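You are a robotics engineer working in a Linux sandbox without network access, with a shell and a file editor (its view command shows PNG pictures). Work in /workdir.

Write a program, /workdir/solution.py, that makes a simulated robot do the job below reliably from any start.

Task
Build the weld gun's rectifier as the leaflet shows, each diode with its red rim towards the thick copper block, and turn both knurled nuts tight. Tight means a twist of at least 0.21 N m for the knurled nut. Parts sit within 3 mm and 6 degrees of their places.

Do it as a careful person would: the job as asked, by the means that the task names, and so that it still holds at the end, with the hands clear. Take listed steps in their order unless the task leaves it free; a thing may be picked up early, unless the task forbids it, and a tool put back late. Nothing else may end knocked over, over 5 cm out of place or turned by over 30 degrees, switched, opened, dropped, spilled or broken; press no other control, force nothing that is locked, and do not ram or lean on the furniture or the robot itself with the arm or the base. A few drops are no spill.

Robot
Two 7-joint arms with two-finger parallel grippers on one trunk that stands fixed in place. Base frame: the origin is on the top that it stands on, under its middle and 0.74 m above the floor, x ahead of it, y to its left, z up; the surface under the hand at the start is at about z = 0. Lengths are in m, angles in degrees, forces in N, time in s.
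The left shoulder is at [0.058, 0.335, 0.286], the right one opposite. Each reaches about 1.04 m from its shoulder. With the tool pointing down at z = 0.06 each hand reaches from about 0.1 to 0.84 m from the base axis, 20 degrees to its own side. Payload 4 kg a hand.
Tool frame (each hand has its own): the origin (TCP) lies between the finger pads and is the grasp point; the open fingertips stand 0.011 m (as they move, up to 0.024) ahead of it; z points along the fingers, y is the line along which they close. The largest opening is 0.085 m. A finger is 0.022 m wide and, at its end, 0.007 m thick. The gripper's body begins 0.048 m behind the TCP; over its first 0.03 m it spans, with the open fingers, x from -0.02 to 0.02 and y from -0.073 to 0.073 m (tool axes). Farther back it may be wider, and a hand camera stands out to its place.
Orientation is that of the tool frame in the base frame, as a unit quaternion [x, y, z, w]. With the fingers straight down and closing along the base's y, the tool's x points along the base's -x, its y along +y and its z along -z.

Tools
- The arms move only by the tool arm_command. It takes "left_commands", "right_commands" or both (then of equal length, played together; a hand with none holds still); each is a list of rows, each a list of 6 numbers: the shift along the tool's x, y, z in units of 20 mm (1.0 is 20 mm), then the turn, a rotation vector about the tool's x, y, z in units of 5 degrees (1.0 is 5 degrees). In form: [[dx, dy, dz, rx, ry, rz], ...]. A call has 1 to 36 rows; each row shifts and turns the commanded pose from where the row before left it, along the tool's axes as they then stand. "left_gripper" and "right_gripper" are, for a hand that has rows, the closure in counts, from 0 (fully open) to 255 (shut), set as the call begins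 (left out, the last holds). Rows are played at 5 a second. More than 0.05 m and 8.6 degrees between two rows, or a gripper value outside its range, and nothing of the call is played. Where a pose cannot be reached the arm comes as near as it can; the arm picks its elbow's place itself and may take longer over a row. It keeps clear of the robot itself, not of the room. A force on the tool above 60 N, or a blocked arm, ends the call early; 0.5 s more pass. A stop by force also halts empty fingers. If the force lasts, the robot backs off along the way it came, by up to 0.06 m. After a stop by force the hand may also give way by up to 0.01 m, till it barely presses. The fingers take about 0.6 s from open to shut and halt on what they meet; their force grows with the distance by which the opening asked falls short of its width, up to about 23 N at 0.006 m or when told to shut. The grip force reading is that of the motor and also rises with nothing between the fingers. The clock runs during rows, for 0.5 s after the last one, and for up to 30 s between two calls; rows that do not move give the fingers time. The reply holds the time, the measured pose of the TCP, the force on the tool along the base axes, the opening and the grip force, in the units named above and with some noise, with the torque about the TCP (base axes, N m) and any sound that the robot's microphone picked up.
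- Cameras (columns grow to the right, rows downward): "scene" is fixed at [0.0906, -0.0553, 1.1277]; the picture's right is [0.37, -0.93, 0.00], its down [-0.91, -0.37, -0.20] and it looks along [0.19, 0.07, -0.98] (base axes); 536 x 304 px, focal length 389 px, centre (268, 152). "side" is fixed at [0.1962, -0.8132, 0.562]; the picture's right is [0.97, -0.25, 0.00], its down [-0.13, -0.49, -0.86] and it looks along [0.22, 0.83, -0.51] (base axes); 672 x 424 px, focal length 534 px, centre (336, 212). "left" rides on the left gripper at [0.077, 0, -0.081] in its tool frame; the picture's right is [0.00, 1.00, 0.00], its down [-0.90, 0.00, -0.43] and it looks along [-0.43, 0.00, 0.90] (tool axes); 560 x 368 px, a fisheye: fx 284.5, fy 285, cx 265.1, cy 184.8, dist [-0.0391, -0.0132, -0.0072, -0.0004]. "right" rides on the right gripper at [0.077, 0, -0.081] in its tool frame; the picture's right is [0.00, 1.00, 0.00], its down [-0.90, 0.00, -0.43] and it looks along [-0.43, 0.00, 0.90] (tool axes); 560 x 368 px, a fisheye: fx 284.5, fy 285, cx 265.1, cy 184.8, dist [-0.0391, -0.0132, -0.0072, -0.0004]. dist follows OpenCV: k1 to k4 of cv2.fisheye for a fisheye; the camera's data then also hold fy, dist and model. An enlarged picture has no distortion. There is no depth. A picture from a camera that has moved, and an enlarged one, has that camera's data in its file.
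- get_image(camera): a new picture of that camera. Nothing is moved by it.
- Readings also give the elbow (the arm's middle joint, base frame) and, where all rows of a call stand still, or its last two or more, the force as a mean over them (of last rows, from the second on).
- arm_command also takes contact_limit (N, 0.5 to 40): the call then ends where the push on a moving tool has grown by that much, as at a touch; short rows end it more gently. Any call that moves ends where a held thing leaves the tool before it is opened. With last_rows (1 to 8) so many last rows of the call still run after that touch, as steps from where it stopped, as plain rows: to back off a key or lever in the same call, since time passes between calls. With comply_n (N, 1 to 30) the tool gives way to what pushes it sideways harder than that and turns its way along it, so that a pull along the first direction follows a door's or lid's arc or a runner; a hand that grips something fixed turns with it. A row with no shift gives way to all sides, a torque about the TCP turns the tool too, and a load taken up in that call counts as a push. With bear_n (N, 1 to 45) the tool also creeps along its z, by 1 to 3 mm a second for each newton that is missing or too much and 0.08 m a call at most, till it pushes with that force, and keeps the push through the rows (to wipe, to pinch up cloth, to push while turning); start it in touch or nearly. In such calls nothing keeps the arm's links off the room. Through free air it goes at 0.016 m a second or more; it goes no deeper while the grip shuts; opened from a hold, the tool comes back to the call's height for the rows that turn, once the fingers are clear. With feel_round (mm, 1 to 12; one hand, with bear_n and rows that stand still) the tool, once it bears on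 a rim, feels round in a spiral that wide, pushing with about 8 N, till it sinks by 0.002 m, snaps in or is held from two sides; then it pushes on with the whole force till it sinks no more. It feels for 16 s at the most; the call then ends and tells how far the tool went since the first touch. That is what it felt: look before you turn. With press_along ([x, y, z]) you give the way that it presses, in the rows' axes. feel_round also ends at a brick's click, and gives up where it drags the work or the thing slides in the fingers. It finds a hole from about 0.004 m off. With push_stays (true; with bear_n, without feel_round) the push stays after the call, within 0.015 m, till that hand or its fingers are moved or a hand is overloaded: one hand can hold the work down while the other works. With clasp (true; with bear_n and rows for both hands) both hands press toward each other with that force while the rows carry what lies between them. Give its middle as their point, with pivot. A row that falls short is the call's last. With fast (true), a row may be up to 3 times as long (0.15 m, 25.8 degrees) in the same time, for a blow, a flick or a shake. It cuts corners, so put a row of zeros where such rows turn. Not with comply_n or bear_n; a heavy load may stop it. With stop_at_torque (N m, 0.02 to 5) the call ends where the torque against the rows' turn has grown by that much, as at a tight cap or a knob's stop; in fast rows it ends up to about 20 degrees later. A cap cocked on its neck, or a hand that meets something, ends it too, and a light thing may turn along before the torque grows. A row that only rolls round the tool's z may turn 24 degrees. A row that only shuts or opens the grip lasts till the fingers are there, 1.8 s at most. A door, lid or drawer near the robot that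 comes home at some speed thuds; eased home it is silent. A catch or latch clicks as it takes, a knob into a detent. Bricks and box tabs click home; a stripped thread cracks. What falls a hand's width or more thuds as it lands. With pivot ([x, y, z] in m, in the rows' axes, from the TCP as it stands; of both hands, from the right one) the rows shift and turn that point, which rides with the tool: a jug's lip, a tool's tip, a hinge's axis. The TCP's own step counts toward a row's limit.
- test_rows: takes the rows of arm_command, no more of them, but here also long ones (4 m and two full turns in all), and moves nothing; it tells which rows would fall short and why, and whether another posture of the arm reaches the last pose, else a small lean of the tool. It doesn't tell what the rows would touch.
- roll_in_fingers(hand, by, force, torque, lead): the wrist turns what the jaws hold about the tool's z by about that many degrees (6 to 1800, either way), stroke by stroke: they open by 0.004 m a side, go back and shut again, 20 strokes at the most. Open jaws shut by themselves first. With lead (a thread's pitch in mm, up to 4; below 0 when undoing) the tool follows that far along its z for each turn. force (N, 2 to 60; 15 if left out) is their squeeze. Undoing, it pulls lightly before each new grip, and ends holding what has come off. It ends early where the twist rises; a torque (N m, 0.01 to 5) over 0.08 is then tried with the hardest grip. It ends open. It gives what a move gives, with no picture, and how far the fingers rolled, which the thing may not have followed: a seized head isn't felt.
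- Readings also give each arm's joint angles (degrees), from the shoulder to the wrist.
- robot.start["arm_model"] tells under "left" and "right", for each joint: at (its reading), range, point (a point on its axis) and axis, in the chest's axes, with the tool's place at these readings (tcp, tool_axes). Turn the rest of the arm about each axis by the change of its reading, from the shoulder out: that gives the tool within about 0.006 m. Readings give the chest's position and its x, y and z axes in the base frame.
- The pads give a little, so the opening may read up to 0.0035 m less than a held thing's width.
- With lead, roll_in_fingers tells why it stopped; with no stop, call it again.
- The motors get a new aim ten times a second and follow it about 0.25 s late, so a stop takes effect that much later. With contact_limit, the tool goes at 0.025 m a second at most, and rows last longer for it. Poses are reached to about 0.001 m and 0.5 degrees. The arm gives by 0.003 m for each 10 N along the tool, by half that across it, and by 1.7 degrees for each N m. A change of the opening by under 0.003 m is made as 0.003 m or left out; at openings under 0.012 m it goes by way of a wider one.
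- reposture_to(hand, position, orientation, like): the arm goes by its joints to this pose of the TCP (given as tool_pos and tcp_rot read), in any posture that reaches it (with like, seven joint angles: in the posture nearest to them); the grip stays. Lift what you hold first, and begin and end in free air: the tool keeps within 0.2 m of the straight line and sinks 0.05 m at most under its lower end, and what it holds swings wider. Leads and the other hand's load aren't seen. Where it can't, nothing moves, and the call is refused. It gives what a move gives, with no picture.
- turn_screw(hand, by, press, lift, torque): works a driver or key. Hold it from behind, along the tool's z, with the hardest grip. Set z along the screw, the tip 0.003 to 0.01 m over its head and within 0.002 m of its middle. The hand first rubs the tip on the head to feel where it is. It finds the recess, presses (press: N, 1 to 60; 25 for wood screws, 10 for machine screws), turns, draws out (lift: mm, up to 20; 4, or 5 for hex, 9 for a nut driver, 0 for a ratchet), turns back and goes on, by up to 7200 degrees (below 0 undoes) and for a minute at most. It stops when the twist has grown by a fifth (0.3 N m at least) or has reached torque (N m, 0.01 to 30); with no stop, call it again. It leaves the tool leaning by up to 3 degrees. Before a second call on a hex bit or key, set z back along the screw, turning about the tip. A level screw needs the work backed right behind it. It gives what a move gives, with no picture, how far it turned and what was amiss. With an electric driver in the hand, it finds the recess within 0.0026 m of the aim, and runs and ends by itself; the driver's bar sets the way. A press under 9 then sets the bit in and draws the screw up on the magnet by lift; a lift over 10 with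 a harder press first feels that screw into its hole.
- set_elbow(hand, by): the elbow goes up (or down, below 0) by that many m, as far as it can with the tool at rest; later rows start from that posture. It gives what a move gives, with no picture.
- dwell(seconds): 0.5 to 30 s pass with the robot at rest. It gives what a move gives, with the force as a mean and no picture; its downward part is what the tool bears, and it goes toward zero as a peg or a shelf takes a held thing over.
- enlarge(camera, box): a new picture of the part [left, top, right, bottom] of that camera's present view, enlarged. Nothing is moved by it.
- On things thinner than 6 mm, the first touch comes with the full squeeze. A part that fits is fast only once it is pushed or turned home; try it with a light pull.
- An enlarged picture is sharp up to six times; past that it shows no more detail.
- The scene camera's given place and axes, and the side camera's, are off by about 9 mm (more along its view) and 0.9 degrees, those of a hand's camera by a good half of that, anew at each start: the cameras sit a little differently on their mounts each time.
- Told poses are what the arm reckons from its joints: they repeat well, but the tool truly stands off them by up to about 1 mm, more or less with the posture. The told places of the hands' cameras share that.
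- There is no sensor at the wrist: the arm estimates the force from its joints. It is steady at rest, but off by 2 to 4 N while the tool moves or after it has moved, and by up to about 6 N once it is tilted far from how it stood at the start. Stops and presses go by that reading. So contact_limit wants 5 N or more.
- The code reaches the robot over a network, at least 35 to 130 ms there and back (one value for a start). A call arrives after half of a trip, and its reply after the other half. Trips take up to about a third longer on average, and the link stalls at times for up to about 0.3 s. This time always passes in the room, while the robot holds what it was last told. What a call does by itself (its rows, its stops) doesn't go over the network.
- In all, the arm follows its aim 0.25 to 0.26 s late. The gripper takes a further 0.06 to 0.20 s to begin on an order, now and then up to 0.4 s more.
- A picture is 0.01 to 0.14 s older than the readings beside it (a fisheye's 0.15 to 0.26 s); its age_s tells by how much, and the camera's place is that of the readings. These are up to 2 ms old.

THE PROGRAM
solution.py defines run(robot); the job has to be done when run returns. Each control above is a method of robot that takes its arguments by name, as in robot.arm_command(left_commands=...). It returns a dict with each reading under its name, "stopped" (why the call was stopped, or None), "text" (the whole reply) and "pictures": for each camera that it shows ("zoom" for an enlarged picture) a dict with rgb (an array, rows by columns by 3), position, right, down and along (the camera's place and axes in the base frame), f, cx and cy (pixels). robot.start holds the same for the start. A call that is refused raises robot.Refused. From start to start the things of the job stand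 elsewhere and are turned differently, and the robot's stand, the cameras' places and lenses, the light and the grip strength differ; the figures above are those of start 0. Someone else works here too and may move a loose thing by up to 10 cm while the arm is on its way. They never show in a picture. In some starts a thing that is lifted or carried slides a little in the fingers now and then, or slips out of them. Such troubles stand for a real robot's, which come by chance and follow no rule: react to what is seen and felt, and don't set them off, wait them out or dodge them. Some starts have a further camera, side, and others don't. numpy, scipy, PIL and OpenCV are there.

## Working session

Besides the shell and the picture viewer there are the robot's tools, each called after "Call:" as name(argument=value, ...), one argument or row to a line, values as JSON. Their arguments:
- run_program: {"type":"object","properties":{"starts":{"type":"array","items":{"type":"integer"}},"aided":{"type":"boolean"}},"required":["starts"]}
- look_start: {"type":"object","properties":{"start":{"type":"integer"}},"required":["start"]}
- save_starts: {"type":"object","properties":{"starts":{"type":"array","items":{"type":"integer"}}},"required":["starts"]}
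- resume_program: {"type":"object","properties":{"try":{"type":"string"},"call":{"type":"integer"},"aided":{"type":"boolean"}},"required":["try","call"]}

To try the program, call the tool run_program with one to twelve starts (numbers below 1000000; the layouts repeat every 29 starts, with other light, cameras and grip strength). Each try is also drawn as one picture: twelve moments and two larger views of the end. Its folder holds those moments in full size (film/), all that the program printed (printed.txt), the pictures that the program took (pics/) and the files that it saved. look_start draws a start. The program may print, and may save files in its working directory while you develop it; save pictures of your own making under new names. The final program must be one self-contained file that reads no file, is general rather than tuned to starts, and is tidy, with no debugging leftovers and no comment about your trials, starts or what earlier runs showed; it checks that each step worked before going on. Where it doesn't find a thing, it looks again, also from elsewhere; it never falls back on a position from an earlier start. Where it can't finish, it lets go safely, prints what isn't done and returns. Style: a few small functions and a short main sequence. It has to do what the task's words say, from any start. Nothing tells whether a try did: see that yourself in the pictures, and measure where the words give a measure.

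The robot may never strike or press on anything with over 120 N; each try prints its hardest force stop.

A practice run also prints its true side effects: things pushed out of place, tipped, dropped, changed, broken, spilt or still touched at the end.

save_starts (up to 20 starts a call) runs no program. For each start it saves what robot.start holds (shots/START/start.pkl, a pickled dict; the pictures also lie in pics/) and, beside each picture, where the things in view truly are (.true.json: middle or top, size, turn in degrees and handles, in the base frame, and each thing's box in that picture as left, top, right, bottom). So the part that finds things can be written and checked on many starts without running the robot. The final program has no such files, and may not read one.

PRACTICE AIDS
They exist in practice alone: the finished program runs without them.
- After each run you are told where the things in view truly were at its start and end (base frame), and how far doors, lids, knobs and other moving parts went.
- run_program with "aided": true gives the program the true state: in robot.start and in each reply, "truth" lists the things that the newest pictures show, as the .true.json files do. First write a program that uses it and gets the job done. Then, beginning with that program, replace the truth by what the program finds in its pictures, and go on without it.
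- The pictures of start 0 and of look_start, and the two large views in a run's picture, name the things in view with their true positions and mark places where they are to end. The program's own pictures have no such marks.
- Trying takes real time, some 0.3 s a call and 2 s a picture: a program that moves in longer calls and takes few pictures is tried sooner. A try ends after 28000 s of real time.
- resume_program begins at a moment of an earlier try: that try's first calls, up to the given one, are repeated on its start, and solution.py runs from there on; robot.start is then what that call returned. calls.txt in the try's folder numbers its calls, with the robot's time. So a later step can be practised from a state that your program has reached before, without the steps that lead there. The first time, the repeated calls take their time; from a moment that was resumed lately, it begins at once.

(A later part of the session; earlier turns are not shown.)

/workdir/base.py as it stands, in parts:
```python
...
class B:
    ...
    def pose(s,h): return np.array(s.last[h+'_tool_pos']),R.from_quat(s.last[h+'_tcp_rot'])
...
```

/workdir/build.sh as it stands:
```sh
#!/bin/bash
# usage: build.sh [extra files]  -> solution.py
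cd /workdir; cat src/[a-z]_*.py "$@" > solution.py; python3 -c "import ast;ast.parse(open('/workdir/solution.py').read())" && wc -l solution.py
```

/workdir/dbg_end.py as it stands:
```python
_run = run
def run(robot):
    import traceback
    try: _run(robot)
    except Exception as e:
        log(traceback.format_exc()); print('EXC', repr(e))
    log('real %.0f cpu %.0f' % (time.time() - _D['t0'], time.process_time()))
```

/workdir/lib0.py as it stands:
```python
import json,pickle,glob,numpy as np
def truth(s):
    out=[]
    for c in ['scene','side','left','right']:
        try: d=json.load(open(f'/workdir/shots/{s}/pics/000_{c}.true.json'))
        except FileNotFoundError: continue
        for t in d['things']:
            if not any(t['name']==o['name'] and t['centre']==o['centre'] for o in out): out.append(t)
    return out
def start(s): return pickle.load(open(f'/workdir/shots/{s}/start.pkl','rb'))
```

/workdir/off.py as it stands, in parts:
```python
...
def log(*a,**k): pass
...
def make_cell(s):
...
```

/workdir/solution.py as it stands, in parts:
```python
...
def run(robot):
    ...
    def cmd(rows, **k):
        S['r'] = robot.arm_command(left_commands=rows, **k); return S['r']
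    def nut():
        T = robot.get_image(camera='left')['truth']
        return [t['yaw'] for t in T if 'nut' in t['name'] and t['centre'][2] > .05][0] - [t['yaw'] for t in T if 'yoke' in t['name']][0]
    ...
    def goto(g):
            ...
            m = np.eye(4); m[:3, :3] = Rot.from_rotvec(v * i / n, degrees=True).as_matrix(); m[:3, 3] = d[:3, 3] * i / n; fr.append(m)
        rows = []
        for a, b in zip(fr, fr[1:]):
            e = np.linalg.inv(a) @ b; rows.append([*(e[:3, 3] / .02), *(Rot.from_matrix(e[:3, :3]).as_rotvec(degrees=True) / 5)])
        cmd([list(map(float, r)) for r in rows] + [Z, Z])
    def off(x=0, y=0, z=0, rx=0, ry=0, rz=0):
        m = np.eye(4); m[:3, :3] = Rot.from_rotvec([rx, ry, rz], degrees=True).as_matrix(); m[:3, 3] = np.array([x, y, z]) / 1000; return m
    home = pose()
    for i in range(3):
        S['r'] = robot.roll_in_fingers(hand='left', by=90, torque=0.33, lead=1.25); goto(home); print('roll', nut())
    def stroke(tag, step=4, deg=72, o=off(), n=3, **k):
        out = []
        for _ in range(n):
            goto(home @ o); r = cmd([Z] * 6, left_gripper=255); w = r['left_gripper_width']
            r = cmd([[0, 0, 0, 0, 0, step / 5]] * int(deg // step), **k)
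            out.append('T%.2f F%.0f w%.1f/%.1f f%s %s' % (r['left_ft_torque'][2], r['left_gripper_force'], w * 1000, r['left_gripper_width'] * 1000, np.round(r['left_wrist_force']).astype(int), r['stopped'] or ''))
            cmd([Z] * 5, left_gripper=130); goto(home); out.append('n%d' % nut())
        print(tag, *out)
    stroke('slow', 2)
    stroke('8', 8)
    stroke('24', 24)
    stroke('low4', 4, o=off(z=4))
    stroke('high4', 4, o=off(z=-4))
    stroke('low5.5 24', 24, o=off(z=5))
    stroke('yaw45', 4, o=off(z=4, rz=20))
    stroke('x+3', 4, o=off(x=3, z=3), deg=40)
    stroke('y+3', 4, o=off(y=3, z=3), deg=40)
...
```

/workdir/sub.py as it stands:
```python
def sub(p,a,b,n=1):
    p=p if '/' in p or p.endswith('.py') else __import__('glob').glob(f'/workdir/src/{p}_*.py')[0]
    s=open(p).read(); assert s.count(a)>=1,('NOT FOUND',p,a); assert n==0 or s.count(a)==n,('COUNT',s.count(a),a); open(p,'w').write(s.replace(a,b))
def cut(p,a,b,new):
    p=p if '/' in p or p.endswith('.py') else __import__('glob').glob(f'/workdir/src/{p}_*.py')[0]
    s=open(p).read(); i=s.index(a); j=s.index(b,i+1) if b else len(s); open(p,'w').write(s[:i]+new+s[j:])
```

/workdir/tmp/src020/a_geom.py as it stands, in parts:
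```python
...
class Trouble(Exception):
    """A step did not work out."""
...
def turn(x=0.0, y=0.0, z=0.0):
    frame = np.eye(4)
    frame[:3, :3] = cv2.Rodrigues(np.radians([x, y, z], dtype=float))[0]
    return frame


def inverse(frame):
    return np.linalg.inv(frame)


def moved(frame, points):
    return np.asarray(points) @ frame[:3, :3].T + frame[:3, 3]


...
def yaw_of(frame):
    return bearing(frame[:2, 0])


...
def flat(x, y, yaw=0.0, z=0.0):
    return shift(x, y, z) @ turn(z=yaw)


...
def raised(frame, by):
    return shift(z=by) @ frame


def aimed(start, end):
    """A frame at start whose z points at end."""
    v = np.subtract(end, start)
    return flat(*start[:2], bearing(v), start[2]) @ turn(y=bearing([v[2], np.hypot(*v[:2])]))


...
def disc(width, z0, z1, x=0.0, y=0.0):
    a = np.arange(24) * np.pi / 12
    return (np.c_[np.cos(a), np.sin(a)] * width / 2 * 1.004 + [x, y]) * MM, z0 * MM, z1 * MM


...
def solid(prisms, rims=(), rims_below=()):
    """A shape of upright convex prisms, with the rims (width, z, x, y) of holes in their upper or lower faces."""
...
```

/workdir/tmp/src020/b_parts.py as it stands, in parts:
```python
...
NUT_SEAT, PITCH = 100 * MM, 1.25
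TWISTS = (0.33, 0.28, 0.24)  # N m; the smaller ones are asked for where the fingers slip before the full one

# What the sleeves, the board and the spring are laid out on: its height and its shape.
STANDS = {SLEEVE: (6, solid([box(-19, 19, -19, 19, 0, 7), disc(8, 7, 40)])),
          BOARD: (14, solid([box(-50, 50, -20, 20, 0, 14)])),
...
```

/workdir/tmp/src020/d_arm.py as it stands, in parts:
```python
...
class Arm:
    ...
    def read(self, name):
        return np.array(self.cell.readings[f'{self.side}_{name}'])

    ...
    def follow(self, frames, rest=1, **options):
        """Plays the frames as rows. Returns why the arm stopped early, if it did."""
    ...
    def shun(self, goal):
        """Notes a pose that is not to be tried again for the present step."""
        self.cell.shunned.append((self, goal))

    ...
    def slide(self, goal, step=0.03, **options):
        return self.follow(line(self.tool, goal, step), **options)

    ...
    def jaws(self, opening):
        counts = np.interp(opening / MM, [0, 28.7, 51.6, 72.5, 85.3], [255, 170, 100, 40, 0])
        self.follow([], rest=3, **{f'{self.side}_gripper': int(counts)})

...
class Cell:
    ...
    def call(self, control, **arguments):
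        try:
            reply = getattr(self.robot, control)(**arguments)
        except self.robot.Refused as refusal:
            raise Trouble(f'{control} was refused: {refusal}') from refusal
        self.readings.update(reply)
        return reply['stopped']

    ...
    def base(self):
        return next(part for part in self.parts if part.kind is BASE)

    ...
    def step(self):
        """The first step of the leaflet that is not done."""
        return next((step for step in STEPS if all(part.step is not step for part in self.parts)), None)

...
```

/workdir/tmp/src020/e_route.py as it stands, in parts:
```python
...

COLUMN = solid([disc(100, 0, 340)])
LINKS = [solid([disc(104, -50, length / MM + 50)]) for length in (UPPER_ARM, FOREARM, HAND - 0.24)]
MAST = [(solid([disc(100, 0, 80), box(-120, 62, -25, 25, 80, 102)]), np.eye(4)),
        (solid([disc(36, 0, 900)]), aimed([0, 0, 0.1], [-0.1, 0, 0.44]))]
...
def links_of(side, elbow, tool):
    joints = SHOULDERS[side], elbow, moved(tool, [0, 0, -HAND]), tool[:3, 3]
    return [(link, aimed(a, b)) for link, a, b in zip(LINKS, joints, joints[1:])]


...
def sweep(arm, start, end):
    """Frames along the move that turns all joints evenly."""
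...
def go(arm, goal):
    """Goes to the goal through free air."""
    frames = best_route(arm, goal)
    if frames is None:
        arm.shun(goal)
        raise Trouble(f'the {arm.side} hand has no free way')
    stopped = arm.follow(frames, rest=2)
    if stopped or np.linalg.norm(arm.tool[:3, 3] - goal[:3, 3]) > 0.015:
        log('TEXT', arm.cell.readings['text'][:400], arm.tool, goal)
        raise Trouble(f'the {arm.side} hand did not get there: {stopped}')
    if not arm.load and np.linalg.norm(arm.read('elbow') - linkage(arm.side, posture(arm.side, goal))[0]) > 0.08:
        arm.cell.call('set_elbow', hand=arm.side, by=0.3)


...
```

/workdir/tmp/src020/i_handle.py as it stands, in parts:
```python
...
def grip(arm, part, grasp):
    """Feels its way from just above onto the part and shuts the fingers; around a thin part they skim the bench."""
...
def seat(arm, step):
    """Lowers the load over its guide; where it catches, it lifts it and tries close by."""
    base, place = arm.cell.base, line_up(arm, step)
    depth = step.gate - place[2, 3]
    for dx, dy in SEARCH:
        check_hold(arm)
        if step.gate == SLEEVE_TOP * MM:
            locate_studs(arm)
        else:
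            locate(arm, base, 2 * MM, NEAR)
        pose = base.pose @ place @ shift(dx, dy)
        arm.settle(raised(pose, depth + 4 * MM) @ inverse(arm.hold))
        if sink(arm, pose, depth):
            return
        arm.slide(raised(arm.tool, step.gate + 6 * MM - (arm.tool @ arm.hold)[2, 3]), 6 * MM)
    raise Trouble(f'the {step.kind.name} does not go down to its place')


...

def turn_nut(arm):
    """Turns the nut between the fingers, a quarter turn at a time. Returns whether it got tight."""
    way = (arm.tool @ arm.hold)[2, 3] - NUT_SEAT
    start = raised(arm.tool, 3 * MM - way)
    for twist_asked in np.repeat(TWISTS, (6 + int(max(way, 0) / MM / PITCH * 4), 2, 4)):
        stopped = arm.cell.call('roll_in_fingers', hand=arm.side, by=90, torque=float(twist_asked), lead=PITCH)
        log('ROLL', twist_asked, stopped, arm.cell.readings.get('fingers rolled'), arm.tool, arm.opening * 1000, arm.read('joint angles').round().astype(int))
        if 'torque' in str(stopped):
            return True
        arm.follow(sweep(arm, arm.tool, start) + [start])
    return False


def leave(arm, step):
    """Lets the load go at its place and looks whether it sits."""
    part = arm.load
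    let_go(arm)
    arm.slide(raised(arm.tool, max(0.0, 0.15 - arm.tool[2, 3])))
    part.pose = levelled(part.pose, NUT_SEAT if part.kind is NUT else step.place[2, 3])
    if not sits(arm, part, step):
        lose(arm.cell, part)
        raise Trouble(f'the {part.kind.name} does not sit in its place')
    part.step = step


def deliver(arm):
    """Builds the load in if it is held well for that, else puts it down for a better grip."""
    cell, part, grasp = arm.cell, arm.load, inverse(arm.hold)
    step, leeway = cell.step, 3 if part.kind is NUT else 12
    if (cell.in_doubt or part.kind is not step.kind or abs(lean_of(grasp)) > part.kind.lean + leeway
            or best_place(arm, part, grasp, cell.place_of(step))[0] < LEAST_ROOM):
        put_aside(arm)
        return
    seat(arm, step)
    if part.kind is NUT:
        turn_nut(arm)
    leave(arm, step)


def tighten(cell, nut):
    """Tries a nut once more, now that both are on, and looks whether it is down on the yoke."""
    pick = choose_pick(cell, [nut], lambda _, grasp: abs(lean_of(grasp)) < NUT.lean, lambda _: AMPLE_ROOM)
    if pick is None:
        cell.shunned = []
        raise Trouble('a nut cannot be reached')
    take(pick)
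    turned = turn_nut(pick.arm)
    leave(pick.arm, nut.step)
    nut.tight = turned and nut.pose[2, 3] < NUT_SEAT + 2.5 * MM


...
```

```bash
cd /workdir && python3 - <<'EOF'
s=open('solution.py').read()
s=s[:s.index("    stroke('slow', 2)")]
s+='''
    def press(tag, counts, N, n=2, step=4, deg=60, **k):
        out = []
        for _ in range(n):
            goto(home @ off(z=-18)); r = cmd([Z] * 5, left_gripper=counts); w = r['left_gripper_width']
            r = cmd([[0, 0, .05, 0, 0, 0]] * 12, contact_limit=7); z = r['left_tool_pos'][2]
            r = cmd([Z] * 8 + [[0, 0, 0, 0, 0, step / 5]] * int(deg // step), bear_n=N, **k)
            out.append('z%.1f/%.1f T%.2f w%.1f/%.1f f%s %s' % (z * 1000, r['left_tool_pos'][2] * 1000, r['left_ft_torque'][2], w * 1000, r['left_gripper_width'] * 1000, np.round(r['left_wrist_force']).astype(int), r['stopped'] or ''))
            cmd([[0, 0, -.4, 0, 0, 0]] * 2 + [Z]); goto(home @ off(z=-18)); out.append('n%d' % nut())
        print(tag, *out)
    press('20N', 215, 20)
    press('30N', 215, 30)
    press('40N', 215, 40)
    press('45N w', 195, 45)
'''
open('solution.py','w').write(s)
EOF
```

```text
(no output)
```

Call:
resume_program(
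  try="020_start124",
  call=538,
  aided=true,
)

```text
start 124: the program ran to its end; ended at 1320 s after 65 calls; force stops 0; side effects: none; picture: runs/026_start124/film.png
truly, at the start (base frame, m): tie plate middle [0.354, 0.117, 0.056], turned 89.0 degrees; insulating sleeve middle [0.185, 0.319, 0.043], turned -90.0 degrees; insulating sleeve middle [0.185, 0.271, 0.043], turned -90.0 degrees; insulating board middle [0.38, 0.35, 0.016], turned -90.0 degrees; thin copper plate middle [0.317, 0.284, 0.006], turned -58.0 degrees; welding diode middle [0.113, 0.509, 0.007], turned 89.0 degrees; thick copper block middle [0.299, -0.264, 0.008], turned 101.0 degrees; welding diode middle [0.231, 0.103, 0.007], turned -22.0 degrees; thin copper plate middle [0.317, 0.473, 0.006], turned -100.0 degrees; thrust puck middle [0.127, 0.0, 0.007], turned -133.0 degrees; disc spring middle [0.38, 0.015, 0.017], turned -90.0 degrees; steel yoke middle [0.412, -0.106, 0.006], turned -7.0 degrees; knurled nut middle [0.137, 0.239, 0.009], turned -107.0 degrees; knurled nut middle [0.137, -0.122, 0.009], turned -29.0 degrees; leaflet middle [0.596, 0.157, 0.133], turned -97.0 degrees
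truly, at the end (base frame, m): tie plate middle [0.355, 0.115, 0.056], turned 88.0 degrees; insulating sleeve middle [0.357, 0.157, 0.05], turned -122.0 degrees; insulating sleeve middle [0.354, 0.073, 0.05], turned -105.0 degrees; insulating board middle [0.355, 0.115, 0.015], turned 88.0 degrees; thin copper plate middle [0.344, 0.116, 0.071], turned 88.0 degrees; welding diode middle [0.356, 0.114, 0.058], turned 73.0 degrees; thick copper block middle [0.368, 0.114, 0.047], turned 88.0 degrees; welding diode middle [0.355, 0.116, 0.032], turned -24.0 degrees; thin copper plate middle [0.343, 0.116, 0.023], turned 88.0 degrees; thrust puck middle [0.355, 0.115, 0.08], turned -75.0 degrees; disc spring middle [0.355, 0.115, 0.085], turned -107.0 degrees; steel yoke middle [0.356, 0.115, 0.094], turned 87.0 degrees; knurled nut middle [0.137, 0.239, 0.009], turned -107.0 degrees; knurled nut middle [0.353, 0.073, 0.108], turned -19.0 degrees; leaflet middle [0.596, 0.157, 0.133], turned -97.0 degrees
roll -89.0
roll -105.0
roll -106.0
20N z141.1/140.9 T0.23 w13.2/13.5 f[ 3  0 18]  n-106 z141.3/140.9 T0.28 w13.2/13.5 f[ 1 -1 20]  n-106
30N z141.2/140.9 T0.38 w13.2/14.0 f[-1 -2 31]  n-106 z141.2/140.7 T0.39 w13.2/14.0 f[-1 -3 28]  n-106
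40N z141.2/140.8 T0.52 w13.2/14.7 f[-4 -5 41]  n-107 z141.2/140.9 T0.50 w13.2/14.5 f[-2 -4 41]  n-107
45N w z140.7/139.8 T0.36 w20.5/25.3 f[-5 -5 48]  n-107 z140.8/84.5 T0.93 w20.0/72.5 f[-1  9 48]  n-106
```

```bash
cd /workdir && python3 - <<'EOF'
s=open('solution.py').read()
s=s.replace("    for i in range(3):\n        S['r'] = robot.roll","    for i in range(1):\n        S['r'] = robot.roll")
s=s[:s.index("    press('20N', 215, 20)")]
s+='''
    def free(deg):
        out=[]
        for _ in range(4):
            goto(home @ off(z=-18)); out.append(cmd([[0, 0, 0, 0, 0, 4 / 5]] * int(deg // 4))['left_ft_torque'][2])
        print('free', deg, out)
    free(60)
    press('10N', 225, 10)
    press('20N', 225, 20)
    press('30N', 225, 30)
    press('40N', 225, 40)
    press('45N', 225, 45)
    cmd([Z] * 5, left_gripper=130)
    stroke('grip', 4, n=2)
    # undo in small steps, the grip kept
    goto(home); cmd([Z] * 6, left_gripper=255); out = []
    for i in range(10):
        r = cmd([[0, 0, 0, 0, 0, -2 / 5]] * 2); out.append('T%.2f n%d' % (r['left_ft_torque'][2], nut()))
    print('undo', *out); out = []
    for i in range(16):
        r = cmd([[0, 0, 0, 0, 0, 2 / 5]] * 2); out.append('T%.2f n%d' % (r['left_ft_torque'][2], nut()))
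    print('redo', *out)
'''
open('solution.py','w').write(s)
EOF
```

```text
(no output)
```

Call:
resume_program(
  try="020_start124",
  call=538,
  aided=true,
)

```text
start 124: the program ran to its end; ended at 1411 s after 148 calls; force stops 0; side effects: rs nut1 is still touched; picture: runs/027_start124/film.png
truly, at the start (base frame, m): tie plate middle [0.354, 0.117, 0.056], turned 89.0 degrees; insulating sleeve middle [0.185, 0.319, 0.043], turned -90.0 degrees; insulating sleeve middle [0.185, 0.271, 0.043], turned -90.0 degrees; insulating board middle [0.38, 0.35, 0.016], turned -90.0 degrees; thin copper plate middle [0.317, 0.284, 0.006], turned -58.0 degrees; welding diode middle [0.113, 0.509, 0.007], turned 89.0 degrees; thick copper block middle [0.299, -0.264, 0.008], turned 101.0 degrees; welding diode middle [0.231, 0.103, 0.007], turned -22.0 degrees; thin copper plate middle [0.317, 0.473, 0.006], turned -100.0 degrees; thrust puck middle [0.127, 0.0, 0.007], turned -133.0 degrees; disc spring middle [0.38, 0.015, 0.017], turned -90.0 degrees; steel yoke middle [0.412, -0.106, 0.006], turned -7.0 degrees; knurled nut middle [0.137, 0.239, 0.009], turned -107.0 degrees; knurled nut middle [0.137, -0.122, 0.009], turned -29.0 degrees; leaflet middle [0.596, 0.157, 0.133], turned -97.0 degrees
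truly, at the end (base frame, m): tie plate middle [0.354, 0.115, 0.056], turned 87.0 degrees; insulating sleeve middle [0.356, 0.157, 0.05], turned -122.0 degrees; insulating sleeve middle [0.352, 0.073, 0.05], turned -105.0 degrees; insulating board middle [0.354, 0.115, 0.015], turned 87.0 degrees; thin copper plate middle [0.342, 0.116, 0.071], turned 87.0 degrees; welding diode middle [0.355, 0.114, 0.058], turned 72.0 degrees; thick copper block middle [0.367, 0.114, 0.047], turned 87.0 degrees; welding diode middle [0.353, 0.116, 0.032], turned -24.0 degrees; thin copper plate middle [0.342, 0.116, 0.023], turned 87.0 degrees; thrust puck middle [0.353, 0.115, 0.08], turned -76.0 degrees; disc spring middle [0.353, 0.115, 0.085], turned -108.0 degrees; steel yoke middle [0.354, 0.115, 0.094], turned 87.0 degrees; knurled nut middle [0.137, 0.239, 0.009], turned -107.0 degrees; knurled nut middle [0.352, 0.073, 0.108], turned -20.0 degrees; leaflet middle [0.596, 0.157, 0.133], turned -97.0 degrees
roll -89.0
free 60 [0.05, 0.21, 0.15, 0.18]
10N z141.3/141.1 T0.20 w9.2/9.2 f[ 4  2 10]  n-89 z141.0/141.1 T0.22 w9.2/8.8 f[ 1  3 12]  n-89
20N z141.4/141.0 T0.34 w9.2/9.2 f[ 2  1 22]  n-93 z141.0/141.1 T0.33 w9.2/9.5 f[ 0  0 21]  n-93
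30N z141.2/140.9 T0.42 w9.2/9.5 f[-1 -2 31]  n-98 z141.2/140.9 T0.32 w9.2/9.2 f[ 0 -1 31]  n-100
40N z141.2/140.9 T0.48 w9.2/10.0 f[-4 -3 40]  n-102 z141.2/140.8 T0.45 w9.2/10.0 f[-3 -2 40]  n-103
45N z141.2/140.8 T0.47 w9.2/10.0 f[-4 -1 44]  n-105 z141.2/141.0 T0.37 w9.2/10.0 f[-3  0 46]  n-108
grip T0.22 F20 w28.0/27.5 f[ 3 -1  3]  n-108 T0.22 F20 w28.0/27.5 f[ 5 -1  2]  n-108
undo T0.11 n-108 T0.15 n-108 T-0.05 n-108 T-0.12 n-106 T-0.03 n-106 T0.03 n-106 T0.06 n-105 T0.01 n-105 T0.14 n-105 T0.03 n-105
redo T0.32 n-105 T0.23 n-105 T0.25 n-106 T0.19 n-106 T0.26 n-106 T0.06 n-106 T0.41 n-106 T0.37 n-106 T0.39 n-106 T0.26 n-107 T0.36 n-107 T0.26 n-107 T0.25 n-107 T0.25 n-107 T0.43 n-107 T0.38 n-107
```

```bash
cd /workdir && python3 - <<'EOF'
from sub import *
cut('i','def turn_nut(arm):','def leave(arm, step):','''def run_down(arm):
    """Spins the nut between the fingers, a quarter turn at a time, till it meets the yoke."""
    way = (arm.tool @ arm.hold)[2, 3] - NUT_SEAT
    start, stopped = raised(arm.tool, 3 * MM - way), None
    for _ in range(3 + int(max(way, 0) / MM / PITCH * 4)):
        if 'torque' not in str(stopped):
            stopped = arm.cell.call('roll_in_fingers', hand=arm.side, by=90, torque=0.3, lead=PITCH)
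            log('ROLL', stopped, arm.cell.readings.get('fingers rolled'), arm.tool, arm.opening * 1000, arm.read('joint angles').round().astype(int))
            arm.follow(sweep(arm, arm.tool, start) + [start])


def twist_nut(arm, start, torque):
    """One slow stroke with the hardest grip. Returns whether the nut stood that torque before the fingers slipped."""
    arm.jaws(0)
    stopped = arm.gripping and arm.slide(arm.tool @ turn(z=80), 0.01, rest=0, stop_at_torque=torque)
    log('TWIST', torque, stopped, arm.tool, arm.opening * 1000, arm.read('gripper_force'))
    arm.jaws(NUT.gape)
    arm.follow(sweep(arm, arm.tool, start) + [start])
    return 'torque' in str(stopped)


''')
sub('i','''    if part.kind is NUT:
        turn_nut(arm)
''','''    if part.kind is NUT:
        run_down(arm)
''')
sub('i','''    """Tries a nut once more, now that both are on, and looks whether it is down on the yoke."""''','''    """Twists a nut tight, now that both are on, and looks whether it is down on the yoke."""''')
sub('i','''    turned = turn_nut(pick.arm)
    leave(pick.arm, nut.step)
    nut.tight = turned and nut.pose[2, 3] < NUT_SEAT + 2.5 * MM
''','''    run_down(pick.arm)
    start = pick.arm.tool
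    stood = [twist_nut(pick.arm, start, FULL_TWIST) for _ in range(STROKES)]
    stood = any(stood) or any(twist_nut(pick.arm, start, torque) for torque in LESSER_TWISTS)
    leave(pick.arm, nut.step)
    nut.tight = stood and nut.pose[2, 3] < NUT_SEAT + 2.5 * MM
''')
cut('b','TWISTS = (0.33','\n# What the sleeves','''
# The wrist's torque reads high while it turns, so more is asked for than the nuts need. The lesser twists prove a nut
# tight where the fingers slip before the full one. All are in N m.
STROKES, FULL_TWIST, LESSER_TWISTS = 7, 0.4, (0.35, 0.33, 0.31, 0.3, 0.29, 0.28, 0.27, 0.26, 0.25)
''')
sub('e','''COLUMN = solid([disc(100, 0, 340)])
''','''COLUMN = solid([disc(100, 0, 340)])
KEEP_OFF = solid([disc(160, 0, 560)])  # around an arm's column, for the other arm
''')
sub('e','''    return [(link, aimed(a, b)) for link, a, b in zip(LINKS, joints, joints[1:])]
''','''    return [(KEEP_OFF, flat(*joints[0][:2]))] + [(link, aimed(a, b)) for link, a, b in zip(LINKS, joints, joints[1:])]
''')
sub('e','''        log('TEXT', arm.cell.readings['text'][:400], arm.tool, goal)
''','''        log('TEXT', arm.cell.readings['text'][-400:], arm.tool, goal)
        arm.shun(goal)
''')
EOF
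(python3 t4.py 0 2 4 6 8 9 10 12 13 14 16 18 20 22 24 26 28 > tmp/t4_a.txt 2>&1 &) ; timeout 570 python3 t4.py 1 3 5 7 11 15 17 19 21 23 25 27 > tmp/t4_b.txt 2>&1; sleep 100; cat tmp/t4_a.txt tmp/t4_b.txt | sort -n | sed 's/ [0-9]*s$//' > tmp/t4_after.txt; sed 's/ [0-9]*s$//' tmp/t4_before.txt | diff - tmp/t4_after.txt | grep '^>'
```

```text
> {'t': (np.float64(0.48), np.float64(5.51)), 'rows': (np.float64(23.45), np.int64(50)), 'high': (np.float64(12.96), np.int64(34)), 'over': (np.float64(1.27), np.int64(13))}
> 1 r r r r r [slide block r30!3 g47 y0 d0.04 t0] r HIGH-aside *r-47/65(0.44,-0.20) r *r20/0(0.36,0.08) l l r r r l
> 3 r r r l r l *l-47/65(0.52,0.24) l r-10 l r l-10 r r
> 4 r r r r!2 r r *r-47/65(0.48,-0.20) r *l-30/0(0.40,0.08) l l l r r r
> 5 r r r r r r *l-47/65(0.20,-0.08) l l l r r l l
> 6 r-10 r l *r!2/0(0.40,0.08) l l r HIGH-aside *r-47/65(0.44,-0.16) r *r10/0(0.40,0.08) r HIGH-place l r r r HIGH-place l
> 8 r r-10 l l l l HIGH-aside *l-47/65(0.20,-0.08) l [slide plate r!4 g30 y0 d0.04 t0] r r r r l *r-20/0(0.28,0.04) l
> 9 [slide plate l g42 y90 d0.07 t0] l-10 l-10 l *l/0(0.40,0.00) l l *r-20/0(0.40,0.00) l HIGH-aside *l-47/65(0.32,0.00) l *r/0(0.40,0.00) l l l r-10 HIGH-place l r HIGH-place
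> 11 l r r r r r!4 *r-47!3/65(0.56,-0.20) r r l l l l r
> 12 r r r r10 r r HIGH-aside *r-47/65(0.32,-0.04) r *r20/0(0.32,-0.04) r r r l l l
> 17 l l l r r l *l-47/65(0.48,0.28) l [slide plate l!3 g30 y0 d0.04 t0] l l l l10 r l
> 18 r r r r r l!2 *l-47/65(0.28,-0.16) l *r20/0(0.28,0.00) l l r l l l
> 19 r r r l r r HIGH-aside *r-47/65(0.56,-0.24) r l *r-47/0(0.32,-0.12) r r r-10 r r
> 20 r r l r r r *l-47/65(0.52,-0.12) l *l-20!1/0(0.28,0.04) l l l l l l
> 21 r r r r r r *r-47/65(0.40,0.00) r l-10 l HIGH-place r r r *l-10!4/0(0.40,0.00) r
> 24 r r r r l l HIGH-aside *l-47/65(0.40,0.08) l r r r l-10 HIGH-place l l
> 25 [slide plate l g42 y90 d0.04 t0] r-10 l-10 l l l l-10 *l-47/65(0.44,0.12) l [slide plate r30 g30 y0 d0.04 t0] *r/0(0.32,0.20) l l l l l l
```

```bash
cd /workdir && grep -E "^(9|13|16|21|25|27|28) " tmp/t4_after.txt; cat > tmp/p2.py <<'EOF'
exec(open('/workdir/off.py').read())
for s in range(29):
    c=make_cell(s); b=c.base.pose
    d=[min(np.linalg.norm(moved(b,[x,0,0])[:2]-sh[:2]) for x in (-.042,.042)) for sh in SHOULDERS.values()]
    print(s,(b[:2,3]*1000).round(),round(yaw_of(b)),np.round(d,3),'mast %.3f'%np.linalg.norm(b[:2,3]))
EOF
python3 tmp/p2.py
```

```text
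9 [slide plate l g42 y90 d0.07 t0] l-10 l-10 l *l/0(0.40,0.00) l l *r-20/0(0.40,0.00) l HIGH-aside *l-47/65(0.32,0.00) l *r/0(0.40,0.00) l l l r-10 HIGH-place l r HIGH-place
13 [slide plate l g42 y90 d0.04 t0] l l l l l l *l-47/65(0.40,0.00) l l l l l *r/0(0.40,0.00) l *l10/0(0.40,0.00) l
16 r r r r r r HIGH-aside *r-47/65(0.32,0.00) r *l/0(0.44,0.12) r r r r r *l/0(0.40,0.00) r
21 r r r r r r *r-47/65(0.40,0.00) r l-10 l HIGH-place r r r *l-10!4/0(0.40,0.00) r
25 [slide plate l g42 y90 d0.04 t0] r-10 l-10 l l l l-10 *l-47/65(0.44,0.12) l [slide plate r30 g30 y0 d0.04 t0] *r/0(0.32,0.20) l l l l l l
27 [slide plate r g42 y90 d0.07 t0] r r r r r r *r-47/65(0.60,0.00) r r r l10 *r55/0(0.52,0.00) r *l20/0(0.40,0.00) r *r30/0(0.40,0.00) r
0 [232.  73.] 62 [0.292 0.396] mast 0.243
1 [213.   1.] -3 [0.345 0.351] mast 0.213
2 [182.  -8.] 174 [0.343 0.336] mast 0.182
3 [321. 100.] 39 [0.343 0.464] mast 0.336
4 [280.  66.] -82 [0.309 0.42 ] mast 0.288
5 [344.  48.] -179 [0.372 0.448] mast 0.347
6 [ 238. -146.] 53 [0.487 0.214] mast 0.279
7 [ 570. -122.] 72 [0.666 0.525] mast 0.583
8 [354. 117.] 89 [0.341 0.5  ] mast 0.373
9 [  39. -193.] 93 [0.482 0.097] mast 0.197
10 [ 428. -288.] 162 [0.688 0.333] mast 0.516
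11 [351.  56.] 168 [0.364 0.467] mast 0.355
12 [328.  94.] -31 [0.316 0.502] mast 0.341
13 [ 113. -188.] 45 [0.495 0.115] mast 0.219
14 [548.  76.] 95 [0.529 0.612] mast 0.553
15 [319. -53.] -14 [0.432 0.361] mast 0.323
16 [ 56. 152.] -159 [0.167 0.469] mast 0.162
17 [279. -86.] -90 [0.433 0.298] mast 0.292
18 [359. 111.] -73 [0.338 0.508] mast 0.376
19 [317. -13.] 165 [0.396 0.393] mast 0.317
20 [365. 126.] -54 [0.328 0.536] mast 0.386
21 [115.  90.] 101 [0.204 0.384] mast 0.146
22 [ 538. -225.] -60 [0.691 0.478] mast 0.583
23 [327. 117.] 40 [0.336 0.481] mast 0.347
24 [272. -22.] -157 [0.407 0.339] mast 0.273
25 [ 187. -239.] -80 [0.541 0.143] mast 0.303
26 [300. 153.] -168 [0.272 0.514] mast 0.337
27 [701. -39.] -3 [0.702 0.667] mast 0.702
28 [ 698. -157.] 172 [0.766 0.623] mast 0.715
```

```bash
cd /workdir && python3 - <<'EOF'
from sub import *
sub('e','disc(160, 0, 560)','disc(146, 0, 560)')
sub('i','''    raise Trouble(f'the {step.kind.name} does not go down to its place')''','''    arm.shun(base.pose @ place @ inverse(arm.hold))
    raise Trouble(f'the {step.kind.name} does not go down to its place')''')
EOF
(python3 t4.py 9 13 16 > tmp/t4_a.txt 2>&1 &); python3 t4.py 25 6 19; cat tmp/t4_a.txt; ./build.sh dbg.py dbg_end.py
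```

```text
25 [slide plate l g42 y90 d0.04 t0] r-10 l-10 l l l l-10 *l-47/65(0.44,0.12) l [slide plate r30 g30 y0 d0.04 t0] *r/0(0.32,0.20) l l l l l l 37s
6 r-10 r l *r/0(0.40,0.08) l l r HIGH-aside *r-47/65(0.44,-0.16) r *r10/0(0.40,0.08) r HIGH-place l r r r HIGH-place l 32s
19 r r r l r r HIGH-aside *r-47/65(0.56,-0.24) r l *l-20!2/0(0.32,-0.12) r r r-10 r r 30s
{'t': (np.float64(0.44), np.float64(1.77)), 'rows': (np.float64(25.09), np.int64(61)), 'high': (np.float64(13.83), np.int64(41)), 'over': (np.float64(2.5), np.int64(26))}
9 [slide plate l g42 y90 d0.04 t25] l-10 l-10 l l l *r-20/0(0.40,0.00) l HIGH-aside *l-47/65(0.32,0.00) l *r/0(0.40,0.00) l l l r-10 HIGH-place l r HIGH-place 38s
13 [slide plate l g42 y90 d0.04 t0] l l l l l l *l-47/65(0.40,0.00) l l l l l *r/0(0.40,0.00) l *l10/0(0.40,0.00) l 34s
28 [slide plate r g42 y90 d0.04 t0] r r r r r *r30/0(0.32,-0.08) r *r-47/65(0.56,-0.04) r r r *l10/0(0.40,0.00) r [slide yoke l45!4 g0 y30 d0.04 t25] *l47/0(0.48,0.00) r r r 36s
{'t': (np.float64(0.45), np.float64(5.07)), 'rows': (np.float64(24.71), np.int64(66)), 'high': (np.float64(13.29), np.int64(54)), 'over': (np.float64(1.58), np.int64(27))}
2006 solution.py
```

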